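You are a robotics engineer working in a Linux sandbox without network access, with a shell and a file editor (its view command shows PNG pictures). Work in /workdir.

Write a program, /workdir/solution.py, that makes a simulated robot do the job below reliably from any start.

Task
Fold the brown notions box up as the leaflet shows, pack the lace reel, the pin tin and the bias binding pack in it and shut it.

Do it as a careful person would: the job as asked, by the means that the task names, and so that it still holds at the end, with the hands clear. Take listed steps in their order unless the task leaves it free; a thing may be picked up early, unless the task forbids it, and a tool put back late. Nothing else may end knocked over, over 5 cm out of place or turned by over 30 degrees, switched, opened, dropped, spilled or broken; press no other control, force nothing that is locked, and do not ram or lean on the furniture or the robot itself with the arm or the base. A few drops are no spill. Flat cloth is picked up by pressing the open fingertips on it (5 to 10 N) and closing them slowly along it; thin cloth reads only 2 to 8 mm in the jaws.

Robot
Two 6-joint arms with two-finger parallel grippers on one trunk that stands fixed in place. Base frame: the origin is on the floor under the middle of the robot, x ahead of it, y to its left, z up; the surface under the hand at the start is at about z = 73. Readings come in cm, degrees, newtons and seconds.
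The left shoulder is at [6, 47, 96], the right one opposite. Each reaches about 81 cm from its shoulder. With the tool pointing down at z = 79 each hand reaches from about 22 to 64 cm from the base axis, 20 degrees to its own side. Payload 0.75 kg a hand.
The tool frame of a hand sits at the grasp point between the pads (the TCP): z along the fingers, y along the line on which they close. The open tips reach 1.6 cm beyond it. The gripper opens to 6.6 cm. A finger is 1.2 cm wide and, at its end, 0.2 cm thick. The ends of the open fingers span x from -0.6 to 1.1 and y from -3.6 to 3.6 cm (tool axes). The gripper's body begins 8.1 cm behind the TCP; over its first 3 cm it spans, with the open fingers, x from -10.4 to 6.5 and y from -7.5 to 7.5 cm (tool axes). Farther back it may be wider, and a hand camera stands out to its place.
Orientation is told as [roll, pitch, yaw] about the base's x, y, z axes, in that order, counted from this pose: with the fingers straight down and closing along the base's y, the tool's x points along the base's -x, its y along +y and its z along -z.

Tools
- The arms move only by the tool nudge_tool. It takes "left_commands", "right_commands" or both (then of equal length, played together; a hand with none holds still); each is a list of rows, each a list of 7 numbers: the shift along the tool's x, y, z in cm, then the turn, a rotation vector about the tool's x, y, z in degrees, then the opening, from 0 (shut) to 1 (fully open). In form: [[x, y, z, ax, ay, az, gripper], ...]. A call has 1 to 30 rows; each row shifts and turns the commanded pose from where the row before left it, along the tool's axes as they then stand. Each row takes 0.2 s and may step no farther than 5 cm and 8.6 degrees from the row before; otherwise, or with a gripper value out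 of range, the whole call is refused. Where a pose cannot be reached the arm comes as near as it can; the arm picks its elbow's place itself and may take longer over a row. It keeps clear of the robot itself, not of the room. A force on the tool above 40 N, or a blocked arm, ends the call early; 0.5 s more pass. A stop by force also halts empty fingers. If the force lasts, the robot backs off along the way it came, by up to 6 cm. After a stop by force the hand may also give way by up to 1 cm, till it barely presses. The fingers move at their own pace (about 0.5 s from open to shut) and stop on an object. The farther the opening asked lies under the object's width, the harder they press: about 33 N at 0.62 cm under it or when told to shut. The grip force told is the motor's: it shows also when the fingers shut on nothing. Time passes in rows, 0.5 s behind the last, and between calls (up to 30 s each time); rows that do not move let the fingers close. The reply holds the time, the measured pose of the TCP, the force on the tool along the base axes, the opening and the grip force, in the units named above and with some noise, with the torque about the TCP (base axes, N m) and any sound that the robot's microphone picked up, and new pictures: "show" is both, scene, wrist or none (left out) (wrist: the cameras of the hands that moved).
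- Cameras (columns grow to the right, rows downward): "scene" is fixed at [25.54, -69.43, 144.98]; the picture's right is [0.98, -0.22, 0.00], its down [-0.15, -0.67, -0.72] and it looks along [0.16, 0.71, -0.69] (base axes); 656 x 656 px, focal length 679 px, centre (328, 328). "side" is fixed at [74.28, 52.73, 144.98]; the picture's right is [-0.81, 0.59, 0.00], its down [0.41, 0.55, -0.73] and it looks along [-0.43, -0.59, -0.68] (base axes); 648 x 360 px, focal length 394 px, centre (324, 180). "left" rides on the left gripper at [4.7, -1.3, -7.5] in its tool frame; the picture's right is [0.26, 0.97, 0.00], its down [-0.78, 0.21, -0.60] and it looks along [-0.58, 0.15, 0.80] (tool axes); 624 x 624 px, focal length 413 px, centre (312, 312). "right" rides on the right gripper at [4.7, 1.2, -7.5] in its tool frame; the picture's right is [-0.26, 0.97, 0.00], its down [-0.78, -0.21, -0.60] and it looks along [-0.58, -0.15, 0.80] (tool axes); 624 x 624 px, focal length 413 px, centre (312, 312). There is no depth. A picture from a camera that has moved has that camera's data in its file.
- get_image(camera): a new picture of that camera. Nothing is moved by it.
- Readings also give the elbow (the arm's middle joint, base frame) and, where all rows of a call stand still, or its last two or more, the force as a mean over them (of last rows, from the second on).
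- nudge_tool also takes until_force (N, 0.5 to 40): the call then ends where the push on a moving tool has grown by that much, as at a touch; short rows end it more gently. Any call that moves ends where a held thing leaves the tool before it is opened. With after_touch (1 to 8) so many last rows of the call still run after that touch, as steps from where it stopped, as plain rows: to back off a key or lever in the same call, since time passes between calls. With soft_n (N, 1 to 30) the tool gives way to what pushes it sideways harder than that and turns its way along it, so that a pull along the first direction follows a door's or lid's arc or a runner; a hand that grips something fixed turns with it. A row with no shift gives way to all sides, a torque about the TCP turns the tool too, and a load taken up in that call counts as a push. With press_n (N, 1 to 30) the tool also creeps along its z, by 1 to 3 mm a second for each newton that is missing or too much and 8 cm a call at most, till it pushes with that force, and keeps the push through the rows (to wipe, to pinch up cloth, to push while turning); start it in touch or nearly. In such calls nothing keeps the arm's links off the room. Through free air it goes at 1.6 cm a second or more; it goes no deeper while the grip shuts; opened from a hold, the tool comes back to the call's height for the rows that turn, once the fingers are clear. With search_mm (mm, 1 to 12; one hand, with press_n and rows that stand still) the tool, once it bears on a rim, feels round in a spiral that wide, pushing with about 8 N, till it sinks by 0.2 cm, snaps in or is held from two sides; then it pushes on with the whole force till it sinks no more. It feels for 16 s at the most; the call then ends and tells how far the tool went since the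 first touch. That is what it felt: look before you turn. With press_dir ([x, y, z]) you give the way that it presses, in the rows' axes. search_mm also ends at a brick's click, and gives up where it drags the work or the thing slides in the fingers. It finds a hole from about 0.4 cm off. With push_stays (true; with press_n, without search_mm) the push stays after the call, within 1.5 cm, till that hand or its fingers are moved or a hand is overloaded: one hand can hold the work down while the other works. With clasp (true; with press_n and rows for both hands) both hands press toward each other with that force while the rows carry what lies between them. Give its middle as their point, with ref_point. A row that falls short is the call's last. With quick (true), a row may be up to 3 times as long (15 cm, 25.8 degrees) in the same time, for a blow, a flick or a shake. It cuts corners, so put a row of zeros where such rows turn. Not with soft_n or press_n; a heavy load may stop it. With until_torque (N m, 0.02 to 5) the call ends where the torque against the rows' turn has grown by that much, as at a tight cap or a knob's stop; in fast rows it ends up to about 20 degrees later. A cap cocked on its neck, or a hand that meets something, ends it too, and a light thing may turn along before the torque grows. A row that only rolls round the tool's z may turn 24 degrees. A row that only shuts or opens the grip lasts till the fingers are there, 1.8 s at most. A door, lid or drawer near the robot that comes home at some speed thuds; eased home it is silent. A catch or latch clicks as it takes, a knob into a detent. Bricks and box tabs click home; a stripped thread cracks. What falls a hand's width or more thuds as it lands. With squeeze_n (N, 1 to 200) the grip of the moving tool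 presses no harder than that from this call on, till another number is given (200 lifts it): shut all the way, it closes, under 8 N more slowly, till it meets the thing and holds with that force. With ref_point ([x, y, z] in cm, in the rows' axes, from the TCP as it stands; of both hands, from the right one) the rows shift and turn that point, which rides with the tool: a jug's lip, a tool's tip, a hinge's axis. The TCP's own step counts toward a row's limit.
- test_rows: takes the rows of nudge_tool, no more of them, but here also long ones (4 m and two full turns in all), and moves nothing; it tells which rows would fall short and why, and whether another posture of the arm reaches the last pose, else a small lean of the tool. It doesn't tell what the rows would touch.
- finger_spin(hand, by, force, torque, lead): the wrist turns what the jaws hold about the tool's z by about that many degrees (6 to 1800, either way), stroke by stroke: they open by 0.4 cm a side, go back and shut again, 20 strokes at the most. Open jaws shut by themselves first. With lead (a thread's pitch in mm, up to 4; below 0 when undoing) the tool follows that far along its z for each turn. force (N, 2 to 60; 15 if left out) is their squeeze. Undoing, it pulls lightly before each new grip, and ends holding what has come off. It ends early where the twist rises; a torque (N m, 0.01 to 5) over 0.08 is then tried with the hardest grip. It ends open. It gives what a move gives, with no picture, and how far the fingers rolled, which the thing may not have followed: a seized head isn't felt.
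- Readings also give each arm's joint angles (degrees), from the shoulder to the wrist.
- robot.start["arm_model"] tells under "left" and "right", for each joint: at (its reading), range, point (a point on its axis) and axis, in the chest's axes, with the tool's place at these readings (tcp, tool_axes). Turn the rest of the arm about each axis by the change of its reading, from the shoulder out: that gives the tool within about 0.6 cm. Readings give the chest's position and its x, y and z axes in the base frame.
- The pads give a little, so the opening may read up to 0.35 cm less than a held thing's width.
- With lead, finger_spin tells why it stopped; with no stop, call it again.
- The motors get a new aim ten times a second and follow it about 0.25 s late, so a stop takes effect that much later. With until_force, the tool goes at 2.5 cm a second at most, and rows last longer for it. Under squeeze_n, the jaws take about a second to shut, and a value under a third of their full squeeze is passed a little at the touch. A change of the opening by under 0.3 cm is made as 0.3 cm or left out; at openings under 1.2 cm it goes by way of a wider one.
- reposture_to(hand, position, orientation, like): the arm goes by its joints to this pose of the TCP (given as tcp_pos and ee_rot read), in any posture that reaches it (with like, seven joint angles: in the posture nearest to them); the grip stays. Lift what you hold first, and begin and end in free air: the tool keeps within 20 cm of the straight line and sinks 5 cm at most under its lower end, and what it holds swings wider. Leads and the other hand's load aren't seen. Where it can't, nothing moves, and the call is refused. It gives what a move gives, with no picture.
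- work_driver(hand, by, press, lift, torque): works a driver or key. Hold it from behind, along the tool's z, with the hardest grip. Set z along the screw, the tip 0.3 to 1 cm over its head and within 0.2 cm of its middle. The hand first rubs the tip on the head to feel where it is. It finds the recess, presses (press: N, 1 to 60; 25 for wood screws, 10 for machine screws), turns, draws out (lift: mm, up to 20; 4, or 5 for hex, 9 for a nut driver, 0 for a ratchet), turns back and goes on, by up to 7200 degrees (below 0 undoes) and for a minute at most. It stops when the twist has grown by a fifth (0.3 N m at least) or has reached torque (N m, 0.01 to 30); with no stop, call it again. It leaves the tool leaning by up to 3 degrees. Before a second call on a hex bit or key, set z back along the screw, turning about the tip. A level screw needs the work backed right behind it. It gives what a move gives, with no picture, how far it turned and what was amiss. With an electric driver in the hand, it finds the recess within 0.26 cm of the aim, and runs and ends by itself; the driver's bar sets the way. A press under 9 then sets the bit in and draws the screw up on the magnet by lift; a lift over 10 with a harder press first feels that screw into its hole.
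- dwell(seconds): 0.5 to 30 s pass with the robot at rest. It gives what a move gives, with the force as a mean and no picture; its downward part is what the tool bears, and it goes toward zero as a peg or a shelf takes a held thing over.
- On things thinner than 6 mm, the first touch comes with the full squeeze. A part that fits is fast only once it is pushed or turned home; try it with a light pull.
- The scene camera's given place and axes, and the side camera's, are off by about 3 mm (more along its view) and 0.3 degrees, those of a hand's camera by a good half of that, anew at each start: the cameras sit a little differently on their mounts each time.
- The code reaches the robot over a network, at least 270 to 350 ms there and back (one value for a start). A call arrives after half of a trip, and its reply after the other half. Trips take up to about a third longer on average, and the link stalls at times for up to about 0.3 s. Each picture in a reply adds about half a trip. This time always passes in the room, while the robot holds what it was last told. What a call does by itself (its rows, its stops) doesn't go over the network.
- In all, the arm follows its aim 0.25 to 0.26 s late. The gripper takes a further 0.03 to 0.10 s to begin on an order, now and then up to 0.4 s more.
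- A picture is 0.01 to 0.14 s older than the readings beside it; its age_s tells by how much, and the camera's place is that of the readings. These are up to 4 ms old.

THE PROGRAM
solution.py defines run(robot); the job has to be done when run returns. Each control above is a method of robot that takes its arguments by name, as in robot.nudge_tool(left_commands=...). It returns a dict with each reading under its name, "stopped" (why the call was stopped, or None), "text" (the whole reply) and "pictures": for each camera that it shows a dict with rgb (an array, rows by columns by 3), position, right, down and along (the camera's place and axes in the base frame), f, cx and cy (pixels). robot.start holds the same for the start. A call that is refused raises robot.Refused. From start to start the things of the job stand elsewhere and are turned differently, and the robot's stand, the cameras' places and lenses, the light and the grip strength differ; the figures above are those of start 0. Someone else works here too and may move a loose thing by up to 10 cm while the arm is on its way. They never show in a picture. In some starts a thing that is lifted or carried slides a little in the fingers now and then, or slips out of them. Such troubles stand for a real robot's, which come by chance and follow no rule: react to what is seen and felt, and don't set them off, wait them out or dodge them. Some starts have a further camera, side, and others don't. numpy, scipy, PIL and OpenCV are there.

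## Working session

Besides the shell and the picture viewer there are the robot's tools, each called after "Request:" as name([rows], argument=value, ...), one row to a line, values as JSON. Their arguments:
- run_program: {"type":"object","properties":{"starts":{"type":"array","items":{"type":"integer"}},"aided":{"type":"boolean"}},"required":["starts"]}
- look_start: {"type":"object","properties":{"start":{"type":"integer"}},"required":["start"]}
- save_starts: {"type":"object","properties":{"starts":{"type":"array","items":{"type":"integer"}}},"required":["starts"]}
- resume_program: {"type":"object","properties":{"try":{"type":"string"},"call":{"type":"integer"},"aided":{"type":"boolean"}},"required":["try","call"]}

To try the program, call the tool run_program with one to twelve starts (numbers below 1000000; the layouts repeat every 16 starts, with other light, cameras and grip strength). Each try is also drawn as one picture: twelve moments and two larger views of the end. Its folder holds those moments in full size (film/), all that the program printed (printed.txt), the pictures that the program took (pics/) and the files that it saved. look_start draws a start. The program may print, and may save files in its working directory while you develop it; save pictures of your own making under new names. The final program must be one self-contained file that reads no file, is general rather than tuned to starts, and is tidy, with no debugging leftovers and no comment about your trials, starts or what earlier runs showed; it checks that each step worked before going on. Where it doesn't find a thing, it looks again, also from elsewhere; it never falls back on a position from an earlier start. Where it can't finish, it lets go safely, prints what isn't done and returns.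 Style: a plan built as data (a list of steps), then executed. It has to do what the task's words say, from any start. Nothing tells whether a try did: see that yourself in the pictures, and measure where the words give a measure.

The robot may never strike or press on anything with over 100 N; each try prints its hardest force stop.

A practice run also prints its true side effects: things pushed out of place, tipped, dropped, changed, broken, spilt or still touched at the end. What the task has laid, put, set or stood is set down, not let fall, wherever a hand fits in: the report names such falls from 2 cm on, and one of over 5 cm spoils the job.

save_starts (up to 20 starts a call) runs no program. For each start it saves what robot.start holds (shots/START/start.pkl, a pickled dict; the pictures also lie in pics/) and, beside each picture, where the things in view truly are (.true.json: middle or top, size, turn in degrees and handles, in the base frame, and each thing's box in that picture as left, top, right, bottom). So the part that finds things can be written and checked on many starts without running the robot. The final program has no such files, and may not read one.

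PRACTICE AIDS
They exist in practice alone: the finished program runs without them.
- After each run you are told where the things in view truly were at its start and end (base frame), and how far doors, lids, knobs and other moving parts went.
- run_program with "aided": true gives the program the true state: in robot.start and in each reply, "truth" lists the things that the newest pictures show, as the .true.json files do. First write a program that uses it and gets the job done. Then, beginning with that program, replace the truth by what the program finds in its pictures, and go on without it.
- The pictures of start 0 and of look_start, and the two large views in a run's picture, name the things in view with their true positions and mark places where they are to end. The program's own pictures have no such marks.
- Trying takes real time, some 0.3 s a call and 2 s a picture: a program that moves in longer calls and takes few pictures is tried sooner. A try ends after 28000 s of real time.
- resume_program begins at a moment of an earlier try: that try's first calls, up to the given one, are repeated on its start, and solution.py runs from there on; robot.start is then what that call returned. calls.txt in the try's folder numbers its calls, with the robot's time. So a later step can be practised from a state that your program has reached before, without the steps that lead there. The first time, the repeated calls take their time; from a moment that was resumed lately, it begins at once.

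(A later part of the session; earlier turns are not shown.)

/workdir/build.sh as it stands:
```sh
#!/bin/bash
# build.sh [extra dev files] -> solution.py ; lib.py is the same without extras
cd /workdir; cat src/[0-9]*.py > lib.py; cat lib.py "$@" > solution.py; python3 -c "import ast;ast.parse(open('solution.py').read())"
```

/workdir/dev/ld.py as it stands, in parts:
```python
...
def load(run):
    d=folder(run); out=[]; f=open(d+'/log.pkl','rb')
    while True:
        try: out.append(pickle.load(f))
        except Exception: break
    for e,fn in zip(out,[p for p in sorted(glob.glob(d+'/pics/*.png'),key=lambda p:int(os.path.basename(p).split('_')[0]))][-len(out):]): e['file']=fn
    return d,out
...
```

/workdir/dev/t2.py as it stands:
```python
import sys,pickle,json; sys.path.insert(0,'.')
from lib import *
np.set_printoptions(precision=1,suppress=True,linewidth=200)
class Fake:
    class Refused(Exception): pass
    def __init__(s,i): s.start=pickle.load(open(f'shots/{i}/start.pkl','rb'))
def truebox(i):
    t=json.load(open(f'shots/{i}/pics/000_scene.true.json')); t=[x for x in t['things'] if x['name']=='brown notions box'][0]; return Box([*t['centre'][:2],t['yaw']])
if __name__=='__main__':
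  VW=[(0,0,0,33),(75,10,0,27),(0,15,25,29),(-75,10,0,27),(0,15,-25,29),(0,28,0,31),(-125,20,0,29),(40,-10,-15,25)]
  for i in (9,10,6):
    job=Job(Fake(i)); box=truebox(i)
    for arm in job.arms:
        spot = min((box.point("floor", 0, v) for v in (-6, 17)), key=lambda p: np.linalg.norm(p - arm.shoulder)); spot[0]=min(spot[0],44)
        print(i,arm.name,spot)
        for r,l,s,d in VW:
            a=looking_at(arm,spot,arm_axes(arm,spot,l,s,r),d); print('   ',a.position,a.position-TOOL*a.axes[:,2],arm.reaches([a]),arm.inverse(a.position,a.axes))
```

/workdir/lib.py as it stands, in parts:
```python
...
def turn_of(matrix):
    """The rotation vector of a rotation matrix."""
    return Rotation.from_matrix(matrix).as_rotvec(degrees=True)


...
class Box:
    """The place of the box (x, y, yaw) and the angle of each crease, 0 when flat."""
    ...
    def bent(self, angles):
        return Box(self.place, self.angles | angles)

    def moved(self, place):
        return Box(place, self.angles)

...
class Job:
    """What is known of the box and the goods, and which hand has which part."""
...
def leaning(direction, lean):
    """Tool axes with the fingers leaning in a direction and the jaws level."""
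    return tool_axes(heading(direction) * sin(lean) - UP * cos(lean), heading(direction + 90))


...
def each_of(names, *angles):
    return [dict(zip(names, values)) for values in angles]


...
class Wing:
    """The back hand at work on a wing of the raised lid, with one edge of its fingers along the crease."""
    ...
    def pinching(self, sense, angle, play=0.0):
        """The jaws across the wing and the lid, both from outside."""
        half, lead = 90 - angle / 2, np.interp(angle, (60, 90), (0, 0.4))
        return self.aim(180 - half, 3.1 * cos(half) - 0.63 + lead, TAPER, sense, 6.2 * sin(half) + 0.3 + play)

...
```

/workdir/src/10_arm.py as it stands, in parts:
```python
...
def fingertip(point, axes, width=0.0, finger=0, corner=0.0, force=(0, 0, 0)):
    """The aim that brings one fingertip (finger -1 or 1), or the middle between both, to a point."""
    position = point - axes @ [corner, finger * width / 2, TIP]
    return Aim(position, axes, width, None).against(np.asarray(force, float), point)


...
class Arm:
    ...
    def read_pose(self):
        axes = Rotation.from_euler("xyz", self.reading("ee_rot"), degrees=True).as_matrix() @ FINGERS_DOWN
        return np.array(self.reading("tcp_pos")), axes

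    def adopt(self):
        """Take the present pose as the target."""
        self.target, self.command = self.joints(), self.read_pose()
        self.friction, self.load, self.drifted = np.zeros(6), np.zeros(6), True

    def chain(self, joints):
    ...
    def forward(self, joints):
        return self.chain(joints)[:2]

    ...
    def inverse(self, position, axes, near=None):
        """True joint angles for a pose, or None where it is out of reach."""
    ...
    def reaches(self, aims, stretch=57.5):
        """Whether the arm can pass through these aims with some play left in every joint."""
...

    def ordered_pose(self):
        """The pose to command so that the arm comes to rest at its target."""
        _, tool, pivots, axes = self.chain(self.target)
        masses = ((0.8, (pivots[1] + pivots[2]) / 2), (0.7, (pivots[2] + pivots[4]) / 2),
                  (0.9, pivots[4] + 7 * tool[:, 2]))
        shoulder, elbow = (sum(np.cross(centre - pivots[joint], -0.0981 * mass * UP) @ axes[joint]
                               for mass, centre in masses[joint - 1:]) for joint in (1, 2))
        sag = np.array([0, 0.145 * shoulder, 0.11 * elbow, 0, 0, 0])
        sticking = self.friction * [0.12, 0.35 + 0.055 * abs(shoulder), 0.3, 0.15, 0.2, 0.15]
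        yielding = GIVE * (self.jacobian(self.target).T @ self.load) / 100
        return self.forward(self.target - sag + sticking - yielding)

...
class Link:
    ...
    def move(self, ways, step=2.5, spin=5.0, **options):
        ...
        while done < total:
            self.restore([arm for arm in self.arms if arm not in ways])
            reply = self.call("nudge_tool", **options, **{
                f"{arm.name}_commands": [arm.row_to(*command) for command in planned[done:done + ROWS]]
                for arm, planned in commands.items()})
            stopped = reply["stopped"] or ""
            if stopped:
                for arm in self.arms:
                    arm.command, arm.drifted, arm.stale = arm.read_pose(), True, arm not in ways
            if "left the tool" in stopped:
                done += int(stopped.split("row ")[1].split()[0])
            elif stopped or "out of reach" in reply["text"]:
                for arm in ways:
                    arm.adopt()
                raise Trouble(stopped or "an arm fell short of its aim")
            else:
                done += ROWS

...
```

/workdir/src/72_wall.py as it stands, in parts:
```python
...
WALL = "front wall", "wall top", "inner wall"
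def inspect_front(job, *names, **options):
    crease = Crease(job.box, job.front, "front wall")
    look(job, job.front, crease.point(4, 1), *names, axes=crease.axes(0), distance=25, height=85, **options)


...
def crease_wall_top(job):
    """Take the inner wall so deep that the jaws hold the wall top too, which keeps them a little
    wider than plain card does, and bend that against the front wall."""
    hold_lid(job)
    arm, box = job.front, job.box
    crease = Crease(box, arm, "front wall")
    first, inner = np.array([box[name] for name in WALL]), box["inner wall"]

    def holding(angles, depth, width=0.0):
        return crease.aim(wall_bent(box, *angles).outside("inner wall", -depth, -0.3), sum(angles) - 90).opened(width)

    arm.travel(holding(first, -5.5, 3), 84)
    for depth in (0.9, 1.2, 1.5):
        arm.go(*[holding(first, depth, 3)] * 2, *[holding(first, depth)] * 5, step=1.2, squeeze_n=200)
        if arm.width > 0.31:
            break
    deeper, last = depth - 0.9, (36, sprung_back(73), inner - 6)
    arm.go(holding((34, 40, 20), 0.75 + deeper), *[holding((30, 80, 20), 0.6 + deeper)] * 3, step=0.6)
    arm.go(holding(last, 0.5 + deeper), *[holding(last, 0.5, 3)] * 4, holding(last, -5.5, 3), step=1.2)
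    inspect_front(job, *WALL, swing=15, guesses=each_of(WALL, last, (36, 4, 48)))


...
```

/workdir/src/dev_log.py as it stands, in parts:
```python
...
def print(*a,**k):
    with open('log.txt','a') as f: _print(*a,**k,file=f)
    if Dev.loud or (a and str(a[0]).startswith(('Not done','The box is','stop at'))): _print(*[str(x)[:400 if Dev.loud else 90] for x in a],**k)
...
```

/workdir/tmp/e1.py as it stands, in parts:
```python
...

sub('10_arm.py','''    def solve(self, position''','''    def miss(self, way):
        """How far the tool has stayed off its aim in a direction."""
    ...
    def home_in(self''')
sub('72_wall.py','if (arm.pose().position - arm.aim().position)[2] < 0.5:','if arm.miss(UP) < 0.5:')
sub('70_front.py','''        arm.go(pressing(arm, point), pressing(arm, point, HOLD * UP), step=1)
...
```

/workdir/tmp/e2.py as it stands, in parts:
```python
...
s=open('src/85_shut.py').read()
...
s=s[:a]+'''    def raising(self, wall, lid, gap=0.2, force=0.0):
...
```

```bash
cd /workdir; for k in 'crease the far' 'crease the nea' 'fold the far' 'fold the near' 'lay the blank' 'set the far'; do echo "=== $k"; grep -h -B1 -A6 "$k.*stopped in" runs/113_start*/trace.txt runs/121_start*/trace.txt | sed 's/pn= //' | cut -c1-175 | head -26; done
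```

```text
=== crease the far
351 crease the far r rows=1 tip=[ 38.08 -13.14  73.88] off=[ 0.09 -0.04 -0.07] rot=[-0.3  0.2 -1.2] F=[-7. -5. 22.] w=0.83 g=33.2  
352 crease the far l rows=21 tip=[44.41 11.59 81.08] off=[0.71 0.56 0.01] rot=[0.4 0.3 1.5] F=[-2.  1.  1.] w=1.33 g=2.2 stopped in row 19 (left hand): the held  
353 crease the far r rows=2 tip=[ 38.07 -13.03  73.89] off=[ 0.08  0.07 -0.06] rot=[-0.   0.1 -1.4] F=[-2. -1. 12.] w=0.85 g=33.3  
354 crease the far l rows=2 tip=[44.42 11.17 81.81] off=[0.71 0.15 0.74] rot=[-0.3 -1.4  0.6] F=[ 5. -2. -6.] w=0.76 g=3.9  
355 crease the far l rows=17 tip=[45.59 18.6  88.5 ] off=[ 0.32 -0.03  0.86] rot=[-0.6 -1.1  0.1] F=[11. -3. -7.] w=6.44 g=0.0  
356 crease the far r rows=1 tip=[ 38.08 -13.06  73.89] off=[ 0.08  0.04 -0.06] rot=[-0.2  0.  -1. ] F=[-2. -2. 11.] w=0.83 g=33.2  
357 crease the far l rows=3 tip=[45.43 18.62 92.76] off=[ 0.17 -0.02  0.76] rot=[-0.5 -0.7 -0.3] F=[ 0. -0. -6.] w=6.44 g=0.0  
358 crease the far l rows=0 tip=[45.33 18.74 91.99] off=[ 0.06  0.09 -0.01] rot=[ 0.1 -0.2 -0.1] F=[2. 0. 3.] w=6.44 g=0.0  
--
341 crease the far r rows=1 tip=[ 38.08 -12.99  73.86] off=[ 0.08  0.11 -0.09] rot=[-0.2  0.1 -1.6] F=[-4. -1. 22.] w=0.86 g=26.9  
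342 crease the far l rows=21 tip=[44.33 11.86 81.14] off=[ 0.7   0.57 -0.02] rot=[ 0.3 -0.1  1.1] F=[-4. -0.  2.] w=1.01 g=2.5 stopped in row 19 (left hand): the held  
343 crease the far r rows=2 tip=[ 38.06 -12.95  73.83] off=[ 0.06  0.15 -0.12] rot=[-0.1  0.1 -1.7] F=[-0.  3. 13.] w=0.86 g=27.3  
344 crease the far l rows=2 tip=[44.31 11.49 81.79] off=[0.68 0.21 0.63] rot=[-0.4 -1.1  0.7] F=[ 6. -1. -6.] w=1.01 g=2.0  
345 crease the far l rows=17 tip=[45.59 18.88 88.44] off=[0.32 0.05 0.65] rot=[-0.7 -0.8  0.5] F=[10. -3. -6.] w=6.44 g=0.0  
346 crease the far r rows=1 tip=[ 38.06 -12.98  73.83] off=[ 0.06  0.13 -0.12] rot=[-0.2  0.1 -0.7] F=[ 3.  4. 10.] w=0.86 g=27.0  
347 crease the far l rows=3 tip=[45.44 18.96 92.66] off=[0.17 0.12 0.66] rot=[-0.4 -0.8  0.3] F=[ 1.  0. -6.] w=6.44 g=0.0  
348 crease the far l rows=0 tip=[45.27 18.98 91.86] off=[ 0.03  0.13 -0.13] rot=[ 0.1  0.  -0. ] F=[-1.  0.  3.] w=6.44 g=0.0  
--
349 crease the far r rows=1 tip=[ 38.   -13.08  73.88] off=[ 0.01  0.02 -0.07] rot=[-0.3  0.2 -1.2] F=[-5. -3. 21.] w=0.82 g=32.4  
350 crease the far l rows=21 tip=[44.44 11.62 81.07] off=[0.61 0.48 0.04] rot=[ 0.3 -0.3  0.9] F=[-4.  1.  0.] w=0.92 g=2.8 stopped in row 19 (left hand): the held  
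351 crease the far r rows=2 tip=[ 37.98 -12.97  73.88] off=[-0.02  0.14 -0.07] rot=[-0.2  0.2 -1.2] F=[-0.  1. 15.] w=0.82 g=33.2  
352 crease the far l rows=2 tip=[44.48 11.36 81.49] off=[0.65 0.22 0.45] rot=[-0.3 -1.1  0.6] F=[ 3. -1. -7.] w=0.92 g=3.1  
353 crease the far l rows=17 tip=[45.8  18.77 88.24] off=[ 0.32 -0.04  0.73] rot=[-0.5 -0.9  0.2] F=[10. -3. -6.] w=6.44 g=0.1  
354 crease the far r rows=1 tip=[ 37.97 -12.95  73.87] off=[-0.02  0.16 -0.08] rot=[-0.1  0.2 -0.6] F=[-2. -1. 15.] w=0.82 g=33.6  
355 crease the far l rows=3 tip=[45.65 18.78 92.58] off=[ 0.16 -0.02  0.57] rot=[-0.7 -0.8  0.4] F=[ 0. -1. -6.] w=6.44 g=0.1  
356 crease the far l rows=0 tip=[45.46 18.89 91.93] off=[-0.    0.08 -0.07] rot=[ 0.1 -0.2 -0.1] F=[-7.  1.  3.] w=6.44 g=0.0  
=== crease the nea
369 crease the nea r rows=1 tip=[ 37.18 -15.57  73.88] off=[-0.22 -0.16 -0.07] rot=[-0.1  0.1  1.6] F=[ 1. -1.  2.] w=0.82 g=33.1  
370 crease the nea l rows=21 tip=[37.88  9.78 80.09] off=[-0.44 -0.08 -0.19] rot=[ 0.4 -0.3 -0.6] F=[-1.  0.  2.] w=0.99 g=3.8 stopped in row 20 (left hand): the held  
371 crease the nea r rows=2 tip=[ 37.35 -15.75  73.88] off=[-0.04 -0.35 -0.07] rot=[-0.1  0.1  0.4] F=[ 2. -2.  3.] w=0.86 g=33.3  
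372 crease the nea l rows=1 tip=[37.77  9.7  80.23] off=[-0.55 -0.15 -0.06] rot=[ 0.4 -0.1 -0.9] F=[ 0. -2. -9.] w=0.99 g=3.4  
373 crease the nea l rows=17 tip=[39.07 18.1  86.64] off=[ 0.25 -0.05  0.49] rot=[-0.3 -0.6  0.1] F=[ 7. -1. -7.] w=6.5 g=0.0  
374 crease the nea r rows=1 tip=[ 37.1  -15.5   73.88] off=[-0.3  -0.09 -0.07] rot=[-0.1  0.1  1.7] F=[-3. -2.  3.] w=0.82 g=33.0  
375 crease the nea l rows=3 tip=[39.   18.09 92.81] off=[ 0.18 -0.06  0.79] rot=[-0.7 -1.1 -0. ] F=[ 7. -2. -5.] w=6.5 g=0.0  
376 crease the nea l rows=0 tip=[38.82 18.23 91.92] off=[ 0.01  0.07 -0.08] rot=[ 0.2 -0.   0. ] F=[0. 0. 3.] w=6.5 g=0.0  
--
401 crease the nea r rows=1 tip=[ 37.3  -15.62  73.95] off=[-0.11 -0.21 -0.  ] rot=[-0.2 -0.1  1. ] F=[2. 0. 4.] w=0.84 g=26.9  
402 crease the nea l rows=21 tip=[38.2   9.89 80.04] off=[-0.32 -0.09 -0.16] rot=[ 0.5 -0.1 -0.6] F=[-0.  1. -0.] w=1.02 g=6.7 stopped in row 19 (left hand): the held  
403 crease the nea r rows=2 tip=[ 37.4  -15.73  73.92] off=[-0.01 -0.32 -0.03] rot=[-0.1 -0.1  0.6] F=[3. 1. 3.] w=0.96 g=27.1  
404 crease the nea l rows=2 tip=[38.01  9.57 80.55] off=[-0.51 -0.4   0.34] rot=[ 0.1 -0.8 -1.1] F=[-1. -1.  0.] w=1.02 g=6.2 stopped in row 2 (left hand): the held t 
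405 crease the nea r rows=2 tip=[ 37.65 -15.96  73.94] off=[ 0.25 -0.56 -0.01] rot=[ 0.1  0.  -0.2] F=[ 0.  0. -0.] w=0.93 g=27.2 stopped in row 2 (left hand): the held t 
406 crease the nea l rows=17 tip=[39.45 18.22 86.49] off=[ 0.26 -0.13  0.54] rot=[-0.5 -1.  -0.1] F=[ 7. -1. -6.] w=6.51 g=0.0  
407 crease the nea r rows=1 tip=[ 38.1  -16.29  73.96] off=[ 0.69 -0.89  0.01] rot=[ 0.2 -0.1 -3.8] F=[ 4.  4. -1.] w=0.84 g=27.2  
408 crease the nea l rows=4 tip=[39.22 18.29 92.66] off=[ 0.04 -0.05  0.64] rot=[-0.6 -1.  -0.4] F=[ 4. -1. -6.] w=6.51 g=0.1  
409 crease the nea l rows=0 tip=[39.19 18.39 91.92] off=[ 0.    0.04 -0.07] rot=[ 0.2 -0.   0. ] F=[1. 0. 4.] w=6.51 g=0.1  
410 crease the nea l rows=26 tip=[37.56 14.59 93.64] off=[-0.04  0.12 -0.1 ] rot=[-0.1  0.3  0.2] F=[ 1. -0. -4.] w=6.51 g=0.1  
412 crease the nea r rows=2 tip=[ 38.08 -16.32  73.95] off=[ 0.68 -0.93  0.  ] rot=[ 0.2 -0.1 -3.9] F=[ 2.  1. -0.] w=0.84 g=27.4  
--
376 crease the nea l rows=1 tip=[37.82 16.45 73.88] off=[ 0.42  1.03 -0.07] rot=[ 0.7  0.2 -1. ] F=[3. 5. 3.] w=0.84 g=26.8  
377 crease the nea r rows=21 tip=[36.38 -9.75 80.83] off=[-1.96  0.18  0.54] rot=[  9.7 -40.4  24.6] F=[-2. -1.  2.] w=4.56 g=0.3 stopped in row 3 (right hand): the held  
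378 crease the nea l rows=2 tip=[37.3  15.9  73.83] off=[-0.09  0.48 -0.12] rot=[ 0.5  0.2 -1.4] F=[1. 1. 2.] w=0.86 g=27.0  
379 crease the nea r rows=18 tip=[38.5  -9.83 80.56] off=[-0.06  0.22  0.56] rot=[ 0.3 -2.2  1.3] F=[ 5.  2. -2.] w=0.42 g=27.0  
380 crease the nea r rows=19 tip=[ 39.22 -18.21  86.63] off=[0.33 0.01 0.48] rot=[ 0.8 -0.6 -0.2] F=[ 8.  2. -7.] w=6.5 g=0.0  
=== fold the far
170 fold the far s r rows=8 pn=20.0 tip=[ 48.9  -16.11  74.17] off=[ 0.77  0.11 -0.45] rot=[ 0.2 -0.9  0.4] F=[ 2. -4. 24.] w=5.43 g=9.7  
171 fold the far s r rows=8 pn=20.0 tip=[ 48.76 -16.09  74.94] off=[ 1.16  0.13 -0.58] rot=[ 1.  -1.2 -0.7] F=[ 1.  1. -1.] w=4.55 g=0.0 stopped in row 8 (right hand): the hel
172 fold the far s l rows=2 tip=[38.63 12.13 73.51] off=[ 0.01  0.22 -0.  ] rot=[-0.3  0.4  0.6] F=[-6.  7. 24.] w=6.6 g=0.0  
173 fold the far s r rows=14 tip=[ 49.6  -16.08  79.61] off=[0.22 0.12 0.81] rot=[ 0.7 -1.   0.1] F=[-10.  -8.   2.] w=6.6 g=0.1  
174 fold the far s r rows=3 tip=[ 49.57 -15.99  82.63] off=[0.2  0.21 0.63] rot=[ 0.6 -0.6  0.1] F=[ 2.  2. -5.] w=6.6 g=0.1  
175 fold the far s r rows=0 tip=[ 49.44 -16.27  82.03] off=[ 0.07 -0.04  0.03] rot=[-0.  -0.3  0.1] F=[2. 0. 3.] w=6.6 g=0.0  
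176 fold the far s r rows=2 tip=[ 48.09 -21.28  87.06] off=[ 0.02 -0.18 -0.  ] rot=[-0.1 -0.3 -0.1] F=[11.  7. -3.] w=6.6 g=0.1  
178 fold the far s r rows=4 tip=[ 48.16 -16.49  75.79] off=[-0.42 -0.14 -0.29] rot=[-0.4  0.6  0.1] F=[-8. -4.  4.] w=6.6 g=0.2  
--
151 fold the far s r rows=8 pn=20.0 tip=[ 48.95 -16.17  75.03] off=[ 0.64  0.07 -0.51] rot=[ 0.5 -1.4  0.2] F=[ 2. -7. 18.] w=4.76 g=0.1  
152 fold the far s r rows=14 tip=[ 48.74 -16.07  74.84] off=[-2.29  0.19 -4.35] rot=[ -0.  -41.1   0.7] F=[-2. -2.  5.] w=4.17 g=0.1 stopped in row 2 (right hand): the force 
153 fold the far s l rows=2 tip=[39.38 12.11 73.56] off=[ 0.12 -0.04  0.01] rot=[-0.3  0.3  1.2] F=[ 0. -1. 17.] w=6.59 g=0.1  
154 fold the far s r rows=8 tip=[ 47.05 -15.7   77.77] off=[0.27 0.37 0.66] rot=[ 0.7 -0.5  0.1] F=[ 7.  7. -8.] w=6.55 g=0.2  
155 fold the far s r rows=6 tip=[ 46.76 -15.99  92.6 ] off=[-0.02  0.09  0.58] rot=[ 0.5 -0.7  0. ] F=[ 1.  1. -7.] w=6.55 g=0.1  
156 fold the far s r rows=0 tip=[ 46.72 -15.98  92.15] off=[-0.05  0.1   0.15] rot=[ 0.1 -0.1  0.1] F=[-1. -2.  3.] w=6.55 g=0.0  
157 fold the far s l rows=7 tip=[39.53 12.03 81.49] off=[ 0.25 -0.11  0.48] rot=[-0.7 -0.6  0.5] F=[ 2. -1. -7.] w=6.59 g=0.0  
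158 fold the far s l rows=0 tip=[39.25 12.21 81.02] off=[-0.02  0.05  0.02] rot=[ 0.  -0.1  0.1] F=[0. 1. 2.] w=6.59 g=0.0  
--
159 fold the far s r rows=8 pn=20.0 tip=[ 49.86 -15.07  74.13] off=[ 0.6   0.21 -0.48] rot=[ 0.2 -1.   0.1] F=[ 1. -2. 24.] w=5.62 g=9.6  
160 fold the far s r rows=8 pn=20.0 tip=[ 49.76 -15.12  74.93] off=[ 1.03  0.2  -0.58] rot=[ 0.9 -1.7 -0.5] F=[ 0. -2.  2.] w=4.84 g=0.0 stopped in row 8 (right hand): the hel
161 fold the far s l rows=2 tip=[37.81 11.99 73.46] off=[ 0.08  0.14 -0.05] rot=[-0.2  0.3  1.3] F=[-6.  8. 20.] w=6.6 g=0.1  
162 fold the far s r rows=14 tip=[ 50.6  -15.11  79.64] off=[0.18 0.08 0.84] rot=[ 0.7 -0.9 -0.1] F=[-12. -10.   1.] w=6.56 g=0.1  
163 fold the far s r rows=3 tip=[ 50.42 -15.06  82.73] off=[0.01 0.12 0.73] rot=[ 0.9 -0.7 -0.1] F=[-0.  0. -6.] w=6.56 g=0.0  
164 fold the far s r rows=0 tip=[ 50.33 -15.36  81.93] off=[-0.06 -0.15 -0.07] rot=[-0.2  0.1 -0.1] F=[-14. -11.  -0.] w=6.56 g=0.0  
165 fold the far s r rows=2 tip=[ 49.62 -20.22  86.99] off=[ 0.18 -0.06 -0.07] rot=[-0.2 -0.1 -0.4] F=[13.  8. -3.] w=6.56 g=0.0  
167 fold the far s r rows=4 tip=[ 49.22 -15.51  75.69] off=[-0.02  0.13 -0.27] rot=[-0.5  0.3  0.3] F=[-4. -4.  4.] w=6.56 g=0.0  
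=== fold the near
80 fold the near  r rows=6 pn=15.0 tip=[ 28.09 -16.09  73.37] off=[-0.19 -0.05 -0.31] rot=[-0.2  0.3 -1.3] F=[-5. -7. 12.] w=6.53 g=0.0  
81 fold the near  r rows=5 pn=15.0 tip=[ 28.42 -16.1   73.38] off=[-0.16 -0.06 -0.29] rot=[ 0.1  0.1 -1.3] F=[ 2.  1. -0.] w=5.54 g=0.6 stopped in row 2 (left hand): the force
82 fold the near  l rows=2 tip=[39.25 12.47 73.57] off=[-0.09  0.32  0.03] rot=[-0.1  0.4  0.3] F=[-10.  12.  24.] w=6.58 g=0.1  
83 fold the near  r rows=8 tip=[ 28.58 -15.83  76.82] off=[0.08 0.27 0.44] rot=[ 0.1 -0.3  0.1] F=[-0.  0. -6.] w=6.44 g=0.1  
84 fold the near  r rows=7 tip=[ 28.55 -16.06  92.48] off=[0.04 0.03 0.48] rot=[ 0.3 -0.5  0. ] F=[ 1.  1. -5.] w=6.44 g=0.1  
85 fold the near  r rows=0 tip=[ 28.49 -16.13  91.98] off=[-0.   -0.03 -0.02] rot=[0.1 0.  0. ] F=[-1.  1.  4.] w=6.44 g=0.0  
86 fold the near  r rows=6 tip=[ 28.22 -16.16  75.73] off=[-0.06 -0.13 -0.15] rot=[0.1 0.1 0. ] F=[1. 2. 3.] w=6.44 g=0.1  
87 fold the near  r rows=4 tip=[ 28.12 -16.25  73.68] off=[-0.15 -0.21  0.  ] rot=[-0.2  0.2  0.2] F=[ 0. -0.  4.] w=6.44 g=0.1  
--
120 fold the near  r rows=8 pn=20.0 tip=[ 28.72 -15.99  74.87] off=[ 0.05  0.01 -0.67] rot=[ 0.1 -0.1  0.3] F=[-16. -10.  22.] w=5.56 g=5.6  
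121 fold the near  r rows=13 tip=[ 28.39 -15.88  75.01] off=[ 2.01  0.11 -4.04] rot=[-0.1 32.6 -0.6] F=[-1.  1.  4.] w=5.92 g=0.0 stopped in row 4 (left hand): the force  
122 fold the near  l rows=2 tip=[38.61 12.25 73.68] off=[-0.04  0.2   0.17] rot=[0.1 0.1 0.3] F=[-7.  8. 28.] w=6.56 g=0.0  
123 fold the near  r rows=8 tip=[ 30.29 -15.64  77.95] off=[0.27 0.24 0.42] rot=[ 0.4 -0.7  0.3] F=[-1. -0. -6.] w=6.6 g=0.1  
124 fold the near  r rows=6 tip=[ 30.12 -15.9   92.41] off=[ 0.1  -0.03  0.42] rot=[ 0.5 -0.7  0.1] F=[ 0.  2. -5.] w=6.6 g=0.1  
125 fold the near  r rows=0 tip=[ 30.03 -15.9   91.99] off=[ 0.02 -0.01 -0.01] rot=[-0.1 -0.1  0. ] F=[-7. -6. -0.] w=6.6 g=0.1  
126 fold the near  r rows=7 tip=[ 28.6  -20.79  87.15] off=[0.11 0.08 0.09] rot=[-0.1  0.3  0.1] F=[ 7.  7. -2.] w=6.6 g=0.0  
128 fold the near  r rows=5 tip=[ 27.97 -16.31  75.91] off=[-0.15 -0.23 -0.19] rot=[-0.6  0.5  0.2] F=[-5. -6.  3.] w=6.6 g=0.2  
=== lay the blank
87 lay the blank  l rows=19 tip=[ 44.71 -11.24  74.68] off=[-0.31  0.22 -0.01] rot=[ 0.4  0.3 -0.2] F=[-10.  12.   5.] w=6.59 g=0.2  
88 lay the blank  l rows=30 tip=[ 45.1  -11.31  74.38] off=[  6.27 -26.39   0.56] rot=[-16.4 -13.2 -16.9] F=[-10.  12.   6.] w=6.59 g=0.1 stopped in row 8 (right hand): the fo
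88 lay the blank  r rows=30 tip=[ 37.88 -34.36  73.54] off=[ -0.64 -25.44   0.1 ] rot=[ -7.7   9.5 -16.7] F=[4. 4. 2.] w=6.59 g=0.0 stopped in row 8 (right hand): the force 
89 lay the blank  l rows=8 tip=[ 44.34 -10.23  77.62] off=[ 0.24 -0.63  0.98] rot=[-1.2 -0.7  0.1] F=[ 11. -16.  -6.] w=6.59 g=0.0  
90 lay the blank  l rows=7 tip=[44.02 -9.78 92.83] off=[-0.07 -0.18  0.81] rot=[-1.1 -0.6 -0.2] F=[ 1. -2. -7.] w=6.59 g=0.1  
91 lay the blank  l rows=0 tip=[44.02 -9.51 91.96] off=[-0.06  0.06 -0.04] rot=[ 0.1  0.1 -0. ] F=[-9. 12. -1.] w=6.59 g=0.1  
92 lay the blank  r rows=8 tip=[ 37.66 -34.89  76.73] off=[ 0.3  -0.24  0.26] rot=[ 0.3 -0.5 -0.5] F=[ 6.  2. -7.] w=6.59 g=0.0  
93 lay the blank  r rows=7 tip=[ 37.3  -35.18  92.22] off=[-0.06 -0.53  0.21] rot=[ 0.2 -0.6 -0.9] F=[ 0. -1. -6.] w=6.59 g=0.0  
94 lay the blank  r rows=0 tip=[ 37.22 -34.71  91.85] off=[-0.11 -0.05 -0.15] rot=[-0.1  0.3 -0.1] F=[-8. -3. -3.] w=6.59 g=0.1  
--
98 lay the blank  l rows=5 tip=[ 44.98 -10.85  74.72] off=[-0.01  0.18  0.02] rot=[ 0.4 -0.1 -0.3] F=[-9. 12.  5.] w=6.59 g=0.1  
99 lay the blank  l rows=30 tip=[ 45.21 -10.79  74.36] off=[  6.37 -25.88   0.55] rot=[-16.3 -13.1 -16. ] F=[-9. 13.  5.] w=6.59 g=0.1 stopped in row 8 (right hand): the force
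99 lay the blank  r rows=30 tip=[ 38.18 -33.93  73.56] off=[ -0.34 -25.03   0.11] rot=[ -7.3   9.2 -16. ] F=[2. 3. 2.] w=6.59 g=0.0 stopped in row 8 (right hand): the force 
100 lay the blank  l rows=8 tip=[44.39 -9.72 77.57] off=[ 0.19 -0.62  0.95] rot=[-1.2 -0.8 -0.1] F=[ 11. -16.  -8.] w=6.59 g=0.1  
101 lay the blank  l rows=7 tip=[44.05 -9.16 92.85] off=[-0.14 -0.06  0.83] rot=[-1.3 -0.6 -0.1] F=[ 2. -2. -6.] w=6.59 g=0.0  
102 lay the blank  l rows=0 tip=[44.07 -8.97 91.86] off=[-0.11  0.09 -0.13] rot=[0.4 0.2 0.1] F=[-11.  14.  -1.] w=6.59 g=0.0  
103 lay the blank  r rows=8 tip=[ 37.95 -34.6   76.82] off=[ 0.31 -0.34  0.32] rot=[-0.1 -0.5 -0.1] F=[ 7.  2. -8.] w=6.59 g=0.0  
104 lay the blank  r rows=7 tip=[ 37.65 -34.72  92.16] off=[ 0.01 -0.47  0.16] rot=[-0.1 -0.3 -0.7] F=[ 1.  0. -6.] w=6.59 g=0.1  
105 lay the blank  r rows=0 tip=[ 37.54 -34.3   91.84] off=[-0.08 -0.05 -0.15] rot=[-0.1  0.3  0.1] F=[-6. -3. -0.] w=6.59 g=0.0  
=== set the far
331 set the far ba l rows=10 tip=[38.39 19.6  74.67] off=[-0.2   0.2   0.18] rot=[ 0.  -0.2 -0.2] F=[ 2. -1.  4.] w=6.6 g=0.0  
332 set the far ba l rows=5 tip=[38.21 19.7  73.66] off=[-0.36  0.29  0.18] rot=[ 0.4  0.2 -0.8] F=[-2.  1.  4.] w=6.6 g=0.1 stopped in row 5 (left hand): the force  
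333 set the far ba r rows=2 tip=[ 38.63 -12.86  81.89] off=[0.27 0.2  0.74] rot=[ 0.4 -0.6  0.2] F=[ 2.  1. -7.] w=0.0 g=17.4  
334 set the far ba l rows=8 tip=[37.82 19.96 77.19] off=[ 0.28 -0.31  0.67] rot=[-0.4 -0.6 -0.2] F=[ 6. -6. -6.] w=6.6 g=0.1  
335 set the far ba l rows=7 tip=[37.51 20.11 92.46] off=[-0.03 -0.16  0.46] rot=[-0.4 -0.5  0. ] F=[ 0. -0. -6.] w=6.6 g=0.1  
336 set the far ba l rows=0 tip=[37.46 20.33 91.92] off=[-0.06  0.04 -0.08] rot=[ 0.1  0.2 -0. ] F=[ 0. -2.  4.] w=6.6 g=0.2  
337 set the far ba r rows=3 tip=[ 38.6  -12.79  84.88] off=[0.24 0.17 0.73] rot=[ 0.5 -0.6  0.1] F=[-0. -0. -6.] w=0.0 g=18.1  
338 set the far ba r rows=4 tip=[ 38.45 -12.93  92.59] off=[0.07 0.03 0.59] rot=[ 0.6 -0.6  0.3] F=[ 1.  1. -6.] w=0.0 g=17.6  
```

```bash
cd /workdir; cat dev/dry.py | head -120; cat dev/ld.py | head -40
```

```text
# python3 -m dev.dry [layouts]: run the plan on an ideal robot with ideal vision
from dev.hand import *
import lib,json,glob,pickle,sys,traceback
class Ref(Exception): pass
class Ideal:
    Refused=Ref
    def __init__(s,st):
        s.start=pickle.load(open(f'shots/{st}/start.pkl','rb')); s.r={k:v for k,v in s.start.items() if k!='pictures'}; s.t=0; s.job=None; s.C={}; s.worst={}; s.tag=''
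    def put(s,a,p,R,w):
        q=a.inverse(p,R,a.joints())
        if q is None: print('   unreachable command',s.tag,a.name,p); return
        j=s.job; lo=0
        if not clears_body(Aim(p+.35*X,R,0,0)) and s.tag+'B' not in s.worst: s.worst[s.tag+'B']=p.round(1)
        if j.grasp and j.grasp.arm is a: lo=GOODS[j.grasp.name].width
        elif a is j.front and j.box['front wall']>30 and (a in j.holding or s.tag.startswith(('roll','fold the back','stand','crease the n','crease the f'))): lo=.84
        s.r.update({f'{a.name}_tcp_pos':p,f'{a.name}_ee_rot':Rotation.from_matrix(R@FINGERS_DOWN).as_euler('xyz',degrees=True),f'{a.name}_joint angles':np.insert(q*a.signs,2,0),f'{a.name}_width':max(w,lo),f'{a.name}_ft_force':a.load[:3]})
        j.link.readings.update(s.r)
    def out(s): return dict(s.r,stopped=None,text='',time_s=s.t,heard='click' if s.tag.startswith('lock') else None)
    def check(s):
        A=[Aim(*a.read_pose(),a.width,None) for a in s.job.arms]
        if np.linalg.norm(A[0].position-A[1].position)<42:
            g=gap(A[0],1,A[1],-1)
            if g[0]<s.worst.get(s.tag,(2.5,))[0]: s.worst[s.tag]=(*g,[f'{f.name}:{f.line[:70]}' for f in traceback.extract_stack() if f.name in('tuck_flap','shut_lid','press_wall_top')][-1:],(A[1].position+TIP*A[1].axes[:,2]).round(1))
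    def nudge_tool(s,**k):
        n=len(k.get('left_commands') or k['right_commands']); C={a:a.read_pose() for a in s.job.arms}; C.update(getattr(s,'C',{}))
        for i in range(n):
            for a in s.job.arms:
                if f'{a.name}_commands' in k:
                    r=k[f'{a.name}_commands'][i]; p,R=C[a]; C[a]=p+R@r[:3],R@turn(r[3:6]); s.put(a,*C[a],r[6]*OPEN)
            if CHECK and i%2==0: s.check()
        for a in s.job.arms:
            if f'{a.name}_commands' in k: s.put(a,*a.forward(a.target),a.opening)
        s.C=C; s.t+=.2*n+.9; return s.out()
    def reposture_to(s,hand,position,orientation,like):
        a=s.job.arms[hand=='right']; R=Rotation.from_euler('xyz',orientation,degrees=True).as_matrix()@FINGERS_DOWN; s.C[a]=np.array(position),R; s.put(a,*s.C[a],a.opening); s.t+=1.5; return s.out()
CHECK='-c' in sys.argv
OFF=[np.array(eval(x[2:]),float) for x in sys.argv if x.startswith('-o')]
if OFF:
    def hb(job,slack=0): job.box=job.box.moved(job.front_station+OFF[0]*[1,job.way,job.way]); lib.hold_lid(job)
    lib.hold_blank=hb
for st in [int(x) for x in sys.argv[1:] if x[0]!='-'] or range(16):
    T={}
    for f in glob.glob(f'shots/{st}/pics/*.true.json'):
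        t=json.load(open(f)); t=t.get('things',t) if isinstance(t,dict) else t
        T.update({x['name']:x for x in t})
    R=Ideal(st); job=R.job=Job(R); b=T['brown notions box']; true={n:np.array([*T[n]['centre'][:2],T[n]['yaw']]) for n in GOODS}
    nameof=lambda g:[n for n in GOODS if GOODS[n].colour==g.colour][0]
    Arm.picture=lambda s:type('V',(),{'sample':lambda *a:(np.zeros(1),0)})(); Link.fixed_views=lambda s:[]
    lib.find_blank=lambda v:Box([*b['centre'][:2],b['yaw']]); job.box=lib.find_blank(0); lib.fit_calibration=lambda box,*a:box; lib.fits=lambda *a:True; lib.see=lambda job,*a,guesses=({},),**k:setattr(job,'box',job.box.bent(guesses[0])) or True
    lib.spot_good=lambda g,v:true[nameof(g)].copy(); lib.spot_packed=lambda g,v,bx:true[nameof(g)].copy() if nameof(g) in job.placed else None
    lib.bare_table=lambda v,p:np.load(f'tmp/table_{st}.npy') if glob.glob(f'tmp/table_{st}.npy') else (p[:,0]>29)&(p[:,0]<68)&(np.abs(p[:,1])<(47 if st!=6 else 55))&((p[:,1]<32)|(st!=6))
    lib.fit_box=lambda b,*a,**k:b; lib.box_agreement=lambda b,*a:np.array([b['lid'],0.])
    sd=lib.__dict__.setdefault('_sd',lib.set_down)
    def set_down(job,goal,h): sd(job,goal,h); R.tag[0]=='g' and print(goal.name[:4],goal.foot[:2],'clear %.1f'%(clearance(job,[goal.foot])[0]-radius(GOODS[goal.name])),end='; '); true[goal.name]=np.array([*goal.foot[:2],goal.direction-goal.skew])
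    lib.set_down=set_down
    co=lib.__dict__.setdefault('_co',lib.carry_out)
    def carry(job,step): R.tag=step.title; return co(job,step)
    lib.carry_out=carry
    print(st,end=' ')
    try: lib.execute(job,PLAN)
    except Exception: traceback.print_exc(limit=-3)
    print('   t=%.0f'%R.t,R.worst or '')
import sys,pickle,json,glob,os,time; sys.path.insert(0,'.'); sys.path.insert(0,'dev')
from lib import *
from t1 import draw,sheet
from t2 import Fake
np.set_printoptions(precision=2,suppress=True,linewidth=220)
def folder(run):
    return run if os.path.isdir(run) else sorted(glob.glob(f'runs/{int(run.split("_")[0]):03d}_start'+(run.split('_')[1] if '_' in run else '*')))[0]
def load(run):
    d=folder(run); out=[]; f=open(d+'/log.pkl','rb')
    while True:
        try: out.append(pickle.load(f))
        except Exception: break
    for e,fn in zip(out,[p for p in sorted(glob.glob(d+'/pics/*.png'),key=lambda p:int(os.path.basename(p).split('_')[0]))][-len(out):]): e['file']=fn
    return d,out
def view(d,e,errors=None):
    job=Job(Fake(0)); job.link.readings.update(e['rd'])
    for a,x in zip(job.arms,errors if errors is not None else e['errors']): a.errors=x
    for a,x in zip(job.arms,e.get('shift',[])): a.camera_shift=x
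    (k,p),=e['pics'].items(); fn=e['file']; assert k in fn
    rgb=cv2.imread(fn)[...,::-1].copy()
    return View(dict(p,rgb=rgb),{'left':job.arms[0],'right':job.arms[1]}.get(k))
def tbox(e,base=None):
    t=e['truth']; return {k:t[k]['now'] for k in PANELS if k in t and 'now' in t[k]}
```

```bash
cd /workdir; python3 - <<'P'
from dev.ed import sub, cut
sub('10_arm.py','''        self.target, self.command = self.joints(), self.read_pose()
        self.friction, self.load, self.drifted = np.zeros(6), np.zeros(6), True
''','''        self.target, self.friction, self.load = self.joints(), np.zeros(6), np.zeros(6)
        self.note_stop()

    def note_stop(self):
        """After a stop the robot commands the pose that keeps the arm where it is."""
        joints = self.joints()
        self.command, self.drifted = self.forward(joints - self.sag(joints)), True
''')
sub('10_arm.py','''    def ordered_pose(self):
        """The pose to command so that the arm comes to rest at its target."""
        _, tool, pivots, axes = self.chain(self.target)
''','''    def sag(self, joints):
        """How far the arm's own weight turns each joint."""
        _, tool, pivots, axes = self.chain(joints)
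''')
sub('10_arm.py','''        sag = np.array([0, 0.145 * shoulder, 0.11 * elbow, 0, 0, 0])
        sticking = self.friction * [0.12, 0.35 + 0.055 * abs(shoulder), 0.3, 0.15, 0.2, 0.15]
''','''        return np.array([0, 0.145 * shoulder, 0.11 * elbow, 0, 0, 0])

    def ordered_pose(self):
        """The pose to command so that the arm comes to rest at its target."""
        sag = self.sag(self.target)
        sticking = self.friction * [0.12, 0.35 + 0.38 * abs(sag[1]), 0.3, 0.15, 0.2, 0.15]
''')
sub('10_arm.py','''                    arm.command, arm.drifted, arm.stale = arm.read_pose(), True, arm not in ways
''','''                    arm.note_stop()
                    arm.stale = arm not in ways
''')
sub('72_wall.py','''        if arm.width > 0.31:
            break
''','''        caught = arm.width > 0.31
        if caught:
            break
''')
sub('72_wall.py','''    inspect_front(job, *WALL, swing=15, guesses=each_of(WALL, last, (36, 4, 48)))''',
'''    inspect_front(job, *WALL, swing=15, guesses=each_of(WALL, last) if caught else each_of(WALL, last, (36, 4, 48)))''')
P
./build.sh; python3 - <<'P'
from dev.ld import *
job=Job(Fake(0))
for arm,p,d in((job.arms[1],(43.28,-21,95.5),35),(job.arms[1],(28.5,-16,92.5),50),(job.arms[0],(45.4,18.6,92.7),-40),(job.arms[0],(37.5,20,92.5),-40)):
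    a=fingertip(np.array(p),leaning(d,10)); q=arm.inverse(a.position,a.axes); P,R=arm.forward(q-arm.sag(q)); print(P-a.position,turn_of(R@a.axes.T),arm.sag(q))
# reach of the near wing
import pickle
S=pickle.load(open('runs/121_start26/states.pkl','rb')); s=pickle.loads(S[464]); box=Box(*s['box']); arm=job.arms[0]; arm.errors=s['arms'][0]['errors']
print(box.place,box.angles)
for place in (box.place,(39,-9,-14),(39,-9,-16),(39,-9,-12),(38.4,-9,-14),(39,-8,-14),(39,-10,-14)):
  for bw in (28,34):
    w=Wing(box.moved(place).bent({'back wall':bw}),'left wing')
    for sense in(1,-1):
        aims=[w.pinching(sense,x) for x in np.linspace(83,180,18)]; q=[arm.inverse(*a[:2]) for a in aims]
        if any(x is None for x in q): print(place,sense,'none'); continue
        q=np.array(q); print(place,bw,sense,arm.reaches(aims),'str %.1f'%max(map(arm.stretch,aims)),q.min(0)[3:].round(),q.max(0)[3:].round(),all(map(clears_body,aims)))
P
```

```text
[0.13 0.09 0.94] [ 0.74 -1.06  0.  ] [0.   0.89 0.4  0.   0.   0.  ]
[0.13 0.19 0.68] [ 0.89 -0.63  0.  ] [0.   0.71 0.38 0.   0.   0.  ]
[ 0.17 -0.12  1.06] [-0.8  -1.13  0.  ] [0.   0.98 0.4  0.   0.   0.  ]
[ 0.17 -0.15  0.79] [-0.77 -0.89  0.  ] [0.   0.79 0.39 0.   0.   0.  ]
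[ 38.25  -9.   -11.21] {'floor': 0.0, 'front wall': np.float64(89.134852966491), 'wall top': np.float64(90.37952253822746), 'inner wall': np.float64(89.96669544114822), 'back wall': np.float64(29.06600807124481), 'lid': np.float64(0.48891743001920357), 'flap': 0.0, 'left side': np.float64(88.57595253118379), 'right side': np.float64(88.25412456196597), 'left front ear': np.float64(88.99573460951328), 'right front ear': np.float64(89.05014009162772), 'left back ear': np.float64(88.75248991034462), 'right back ear': np.float64(87.72860866182528), 'left wing': np.float64(82.80148552164063), 'right wing': np.float64(91.176253262865)}
[ 38.25  -9.   -11.21] 28 1 False str 34.1 [-121.   51.   79.] [-115.   68.  128.] True
[ 38.25  -9.   -11.21] 28 -1 False str 34.1 [-121.   51. -101.] [-115.   68.  -52.] True
[ 38.25  -9.   -11.21] 34 1 True str 33.8 [-118.   41.   74.] [-114.   59.  123.] True
[ 38.25  -9.   -11.21] 34 -1 True str 33.8 [-118.   41. -106.] [-114.   59.  -57.] True
(39, -9, -14) 28 1 True str 36.3 [-113.   51.   74.] [-109.   68.  123.] True
(39, -9, -14) 28 -1 True str 36.3 [-113.   51. -106.] [-109.   68.  -57.] True
(39, -9, -14) 34 1 True str 36.0 [-110.   43.   68.] [-107.   60.  119.] True
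(39, -9, -14) 34 -1 True str 36.0 [-110.   43. -112.] [-107.   60.  -61.] True
(39, -9, -16) 28 1 True str 37.5 [-109.   52.   72.] [-105.   68.  121.] True
(39, -9, -16) 28 -1 True str 37.5 [-109.   52. -108.] [-105.   68.  -59.] True
(39, -9, -16) 34 1 True str 37.1 [-106.   44.   66.] [-103.   61.  117.] True
(39, -9, -16) 34 -1 True str 37.1 [-106.   44. -114.] [-103.   61.  -63.] True
(39, -9, -12) 28 1 True str 35.2 [-117.   50.   77.] [-113.   68.  126.] True
(39, -9, -12) 28 -1 True str 35.2 [-117.   50. -103.] [-113.   68.  -54.] True
(39, -9, -12) 34 1 True str 34.9 [-115.   42.   71.] [-111.   59.  121.] True
(39, -9, -12) 34 -1 True str 34.9 [-115.   42. -109.] [-111.   59.  -59.] True
(38.4, -9, -14) 28 1 True str 35.8 [-114.   51.   75.] [-110.   68.  124.] True
(38.4, -9, -14) 28 -1 True str 35.8 [-114.   51. -105.] [-110.   68.  -56.] True
(38.4, -9, -14) 34 1 True str 35.5 [-111.   43.   69.] [-108.   60.  120.] True
(38.4, -9, -14) 34 -1 True str 35.5 [-111.   43. -111.] [-108.   60.  -60.] True
(39, -8, -14) 28 1 True str 35.9 [-112.   52.   75.] [-108.   69.  124.] True
(39, -8, -14) 28 -1 True str 35.9 [-112.   52. -105.] [-108.   69.  -56.] True
(39, -8, -14) 34 1 True str 35.5 [-109.   43.   69.] [-106.   61.  119.] True
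(39, -8, -14) 34 -1 True str 35.5 [-109.   43. -111.] [-106.   61.  -61.] True
(39, -10, -14) 28 1 True str 36.8 [-114.   50.   74.] [-110.   67.  123.] True
(39, -10, -14) 28 -1 True str 36.8 [-114.   50. -106.] [-110.   67.  -57.] True
(39, -10, -14) 34 1 True str 36.5 [-111.   42.   68.] [-108.   59.  118.] True
(39, -10, -14) 34 -1 True str 36.5 [-111.   42. -112.] [-108.   59.  -62.] True
```

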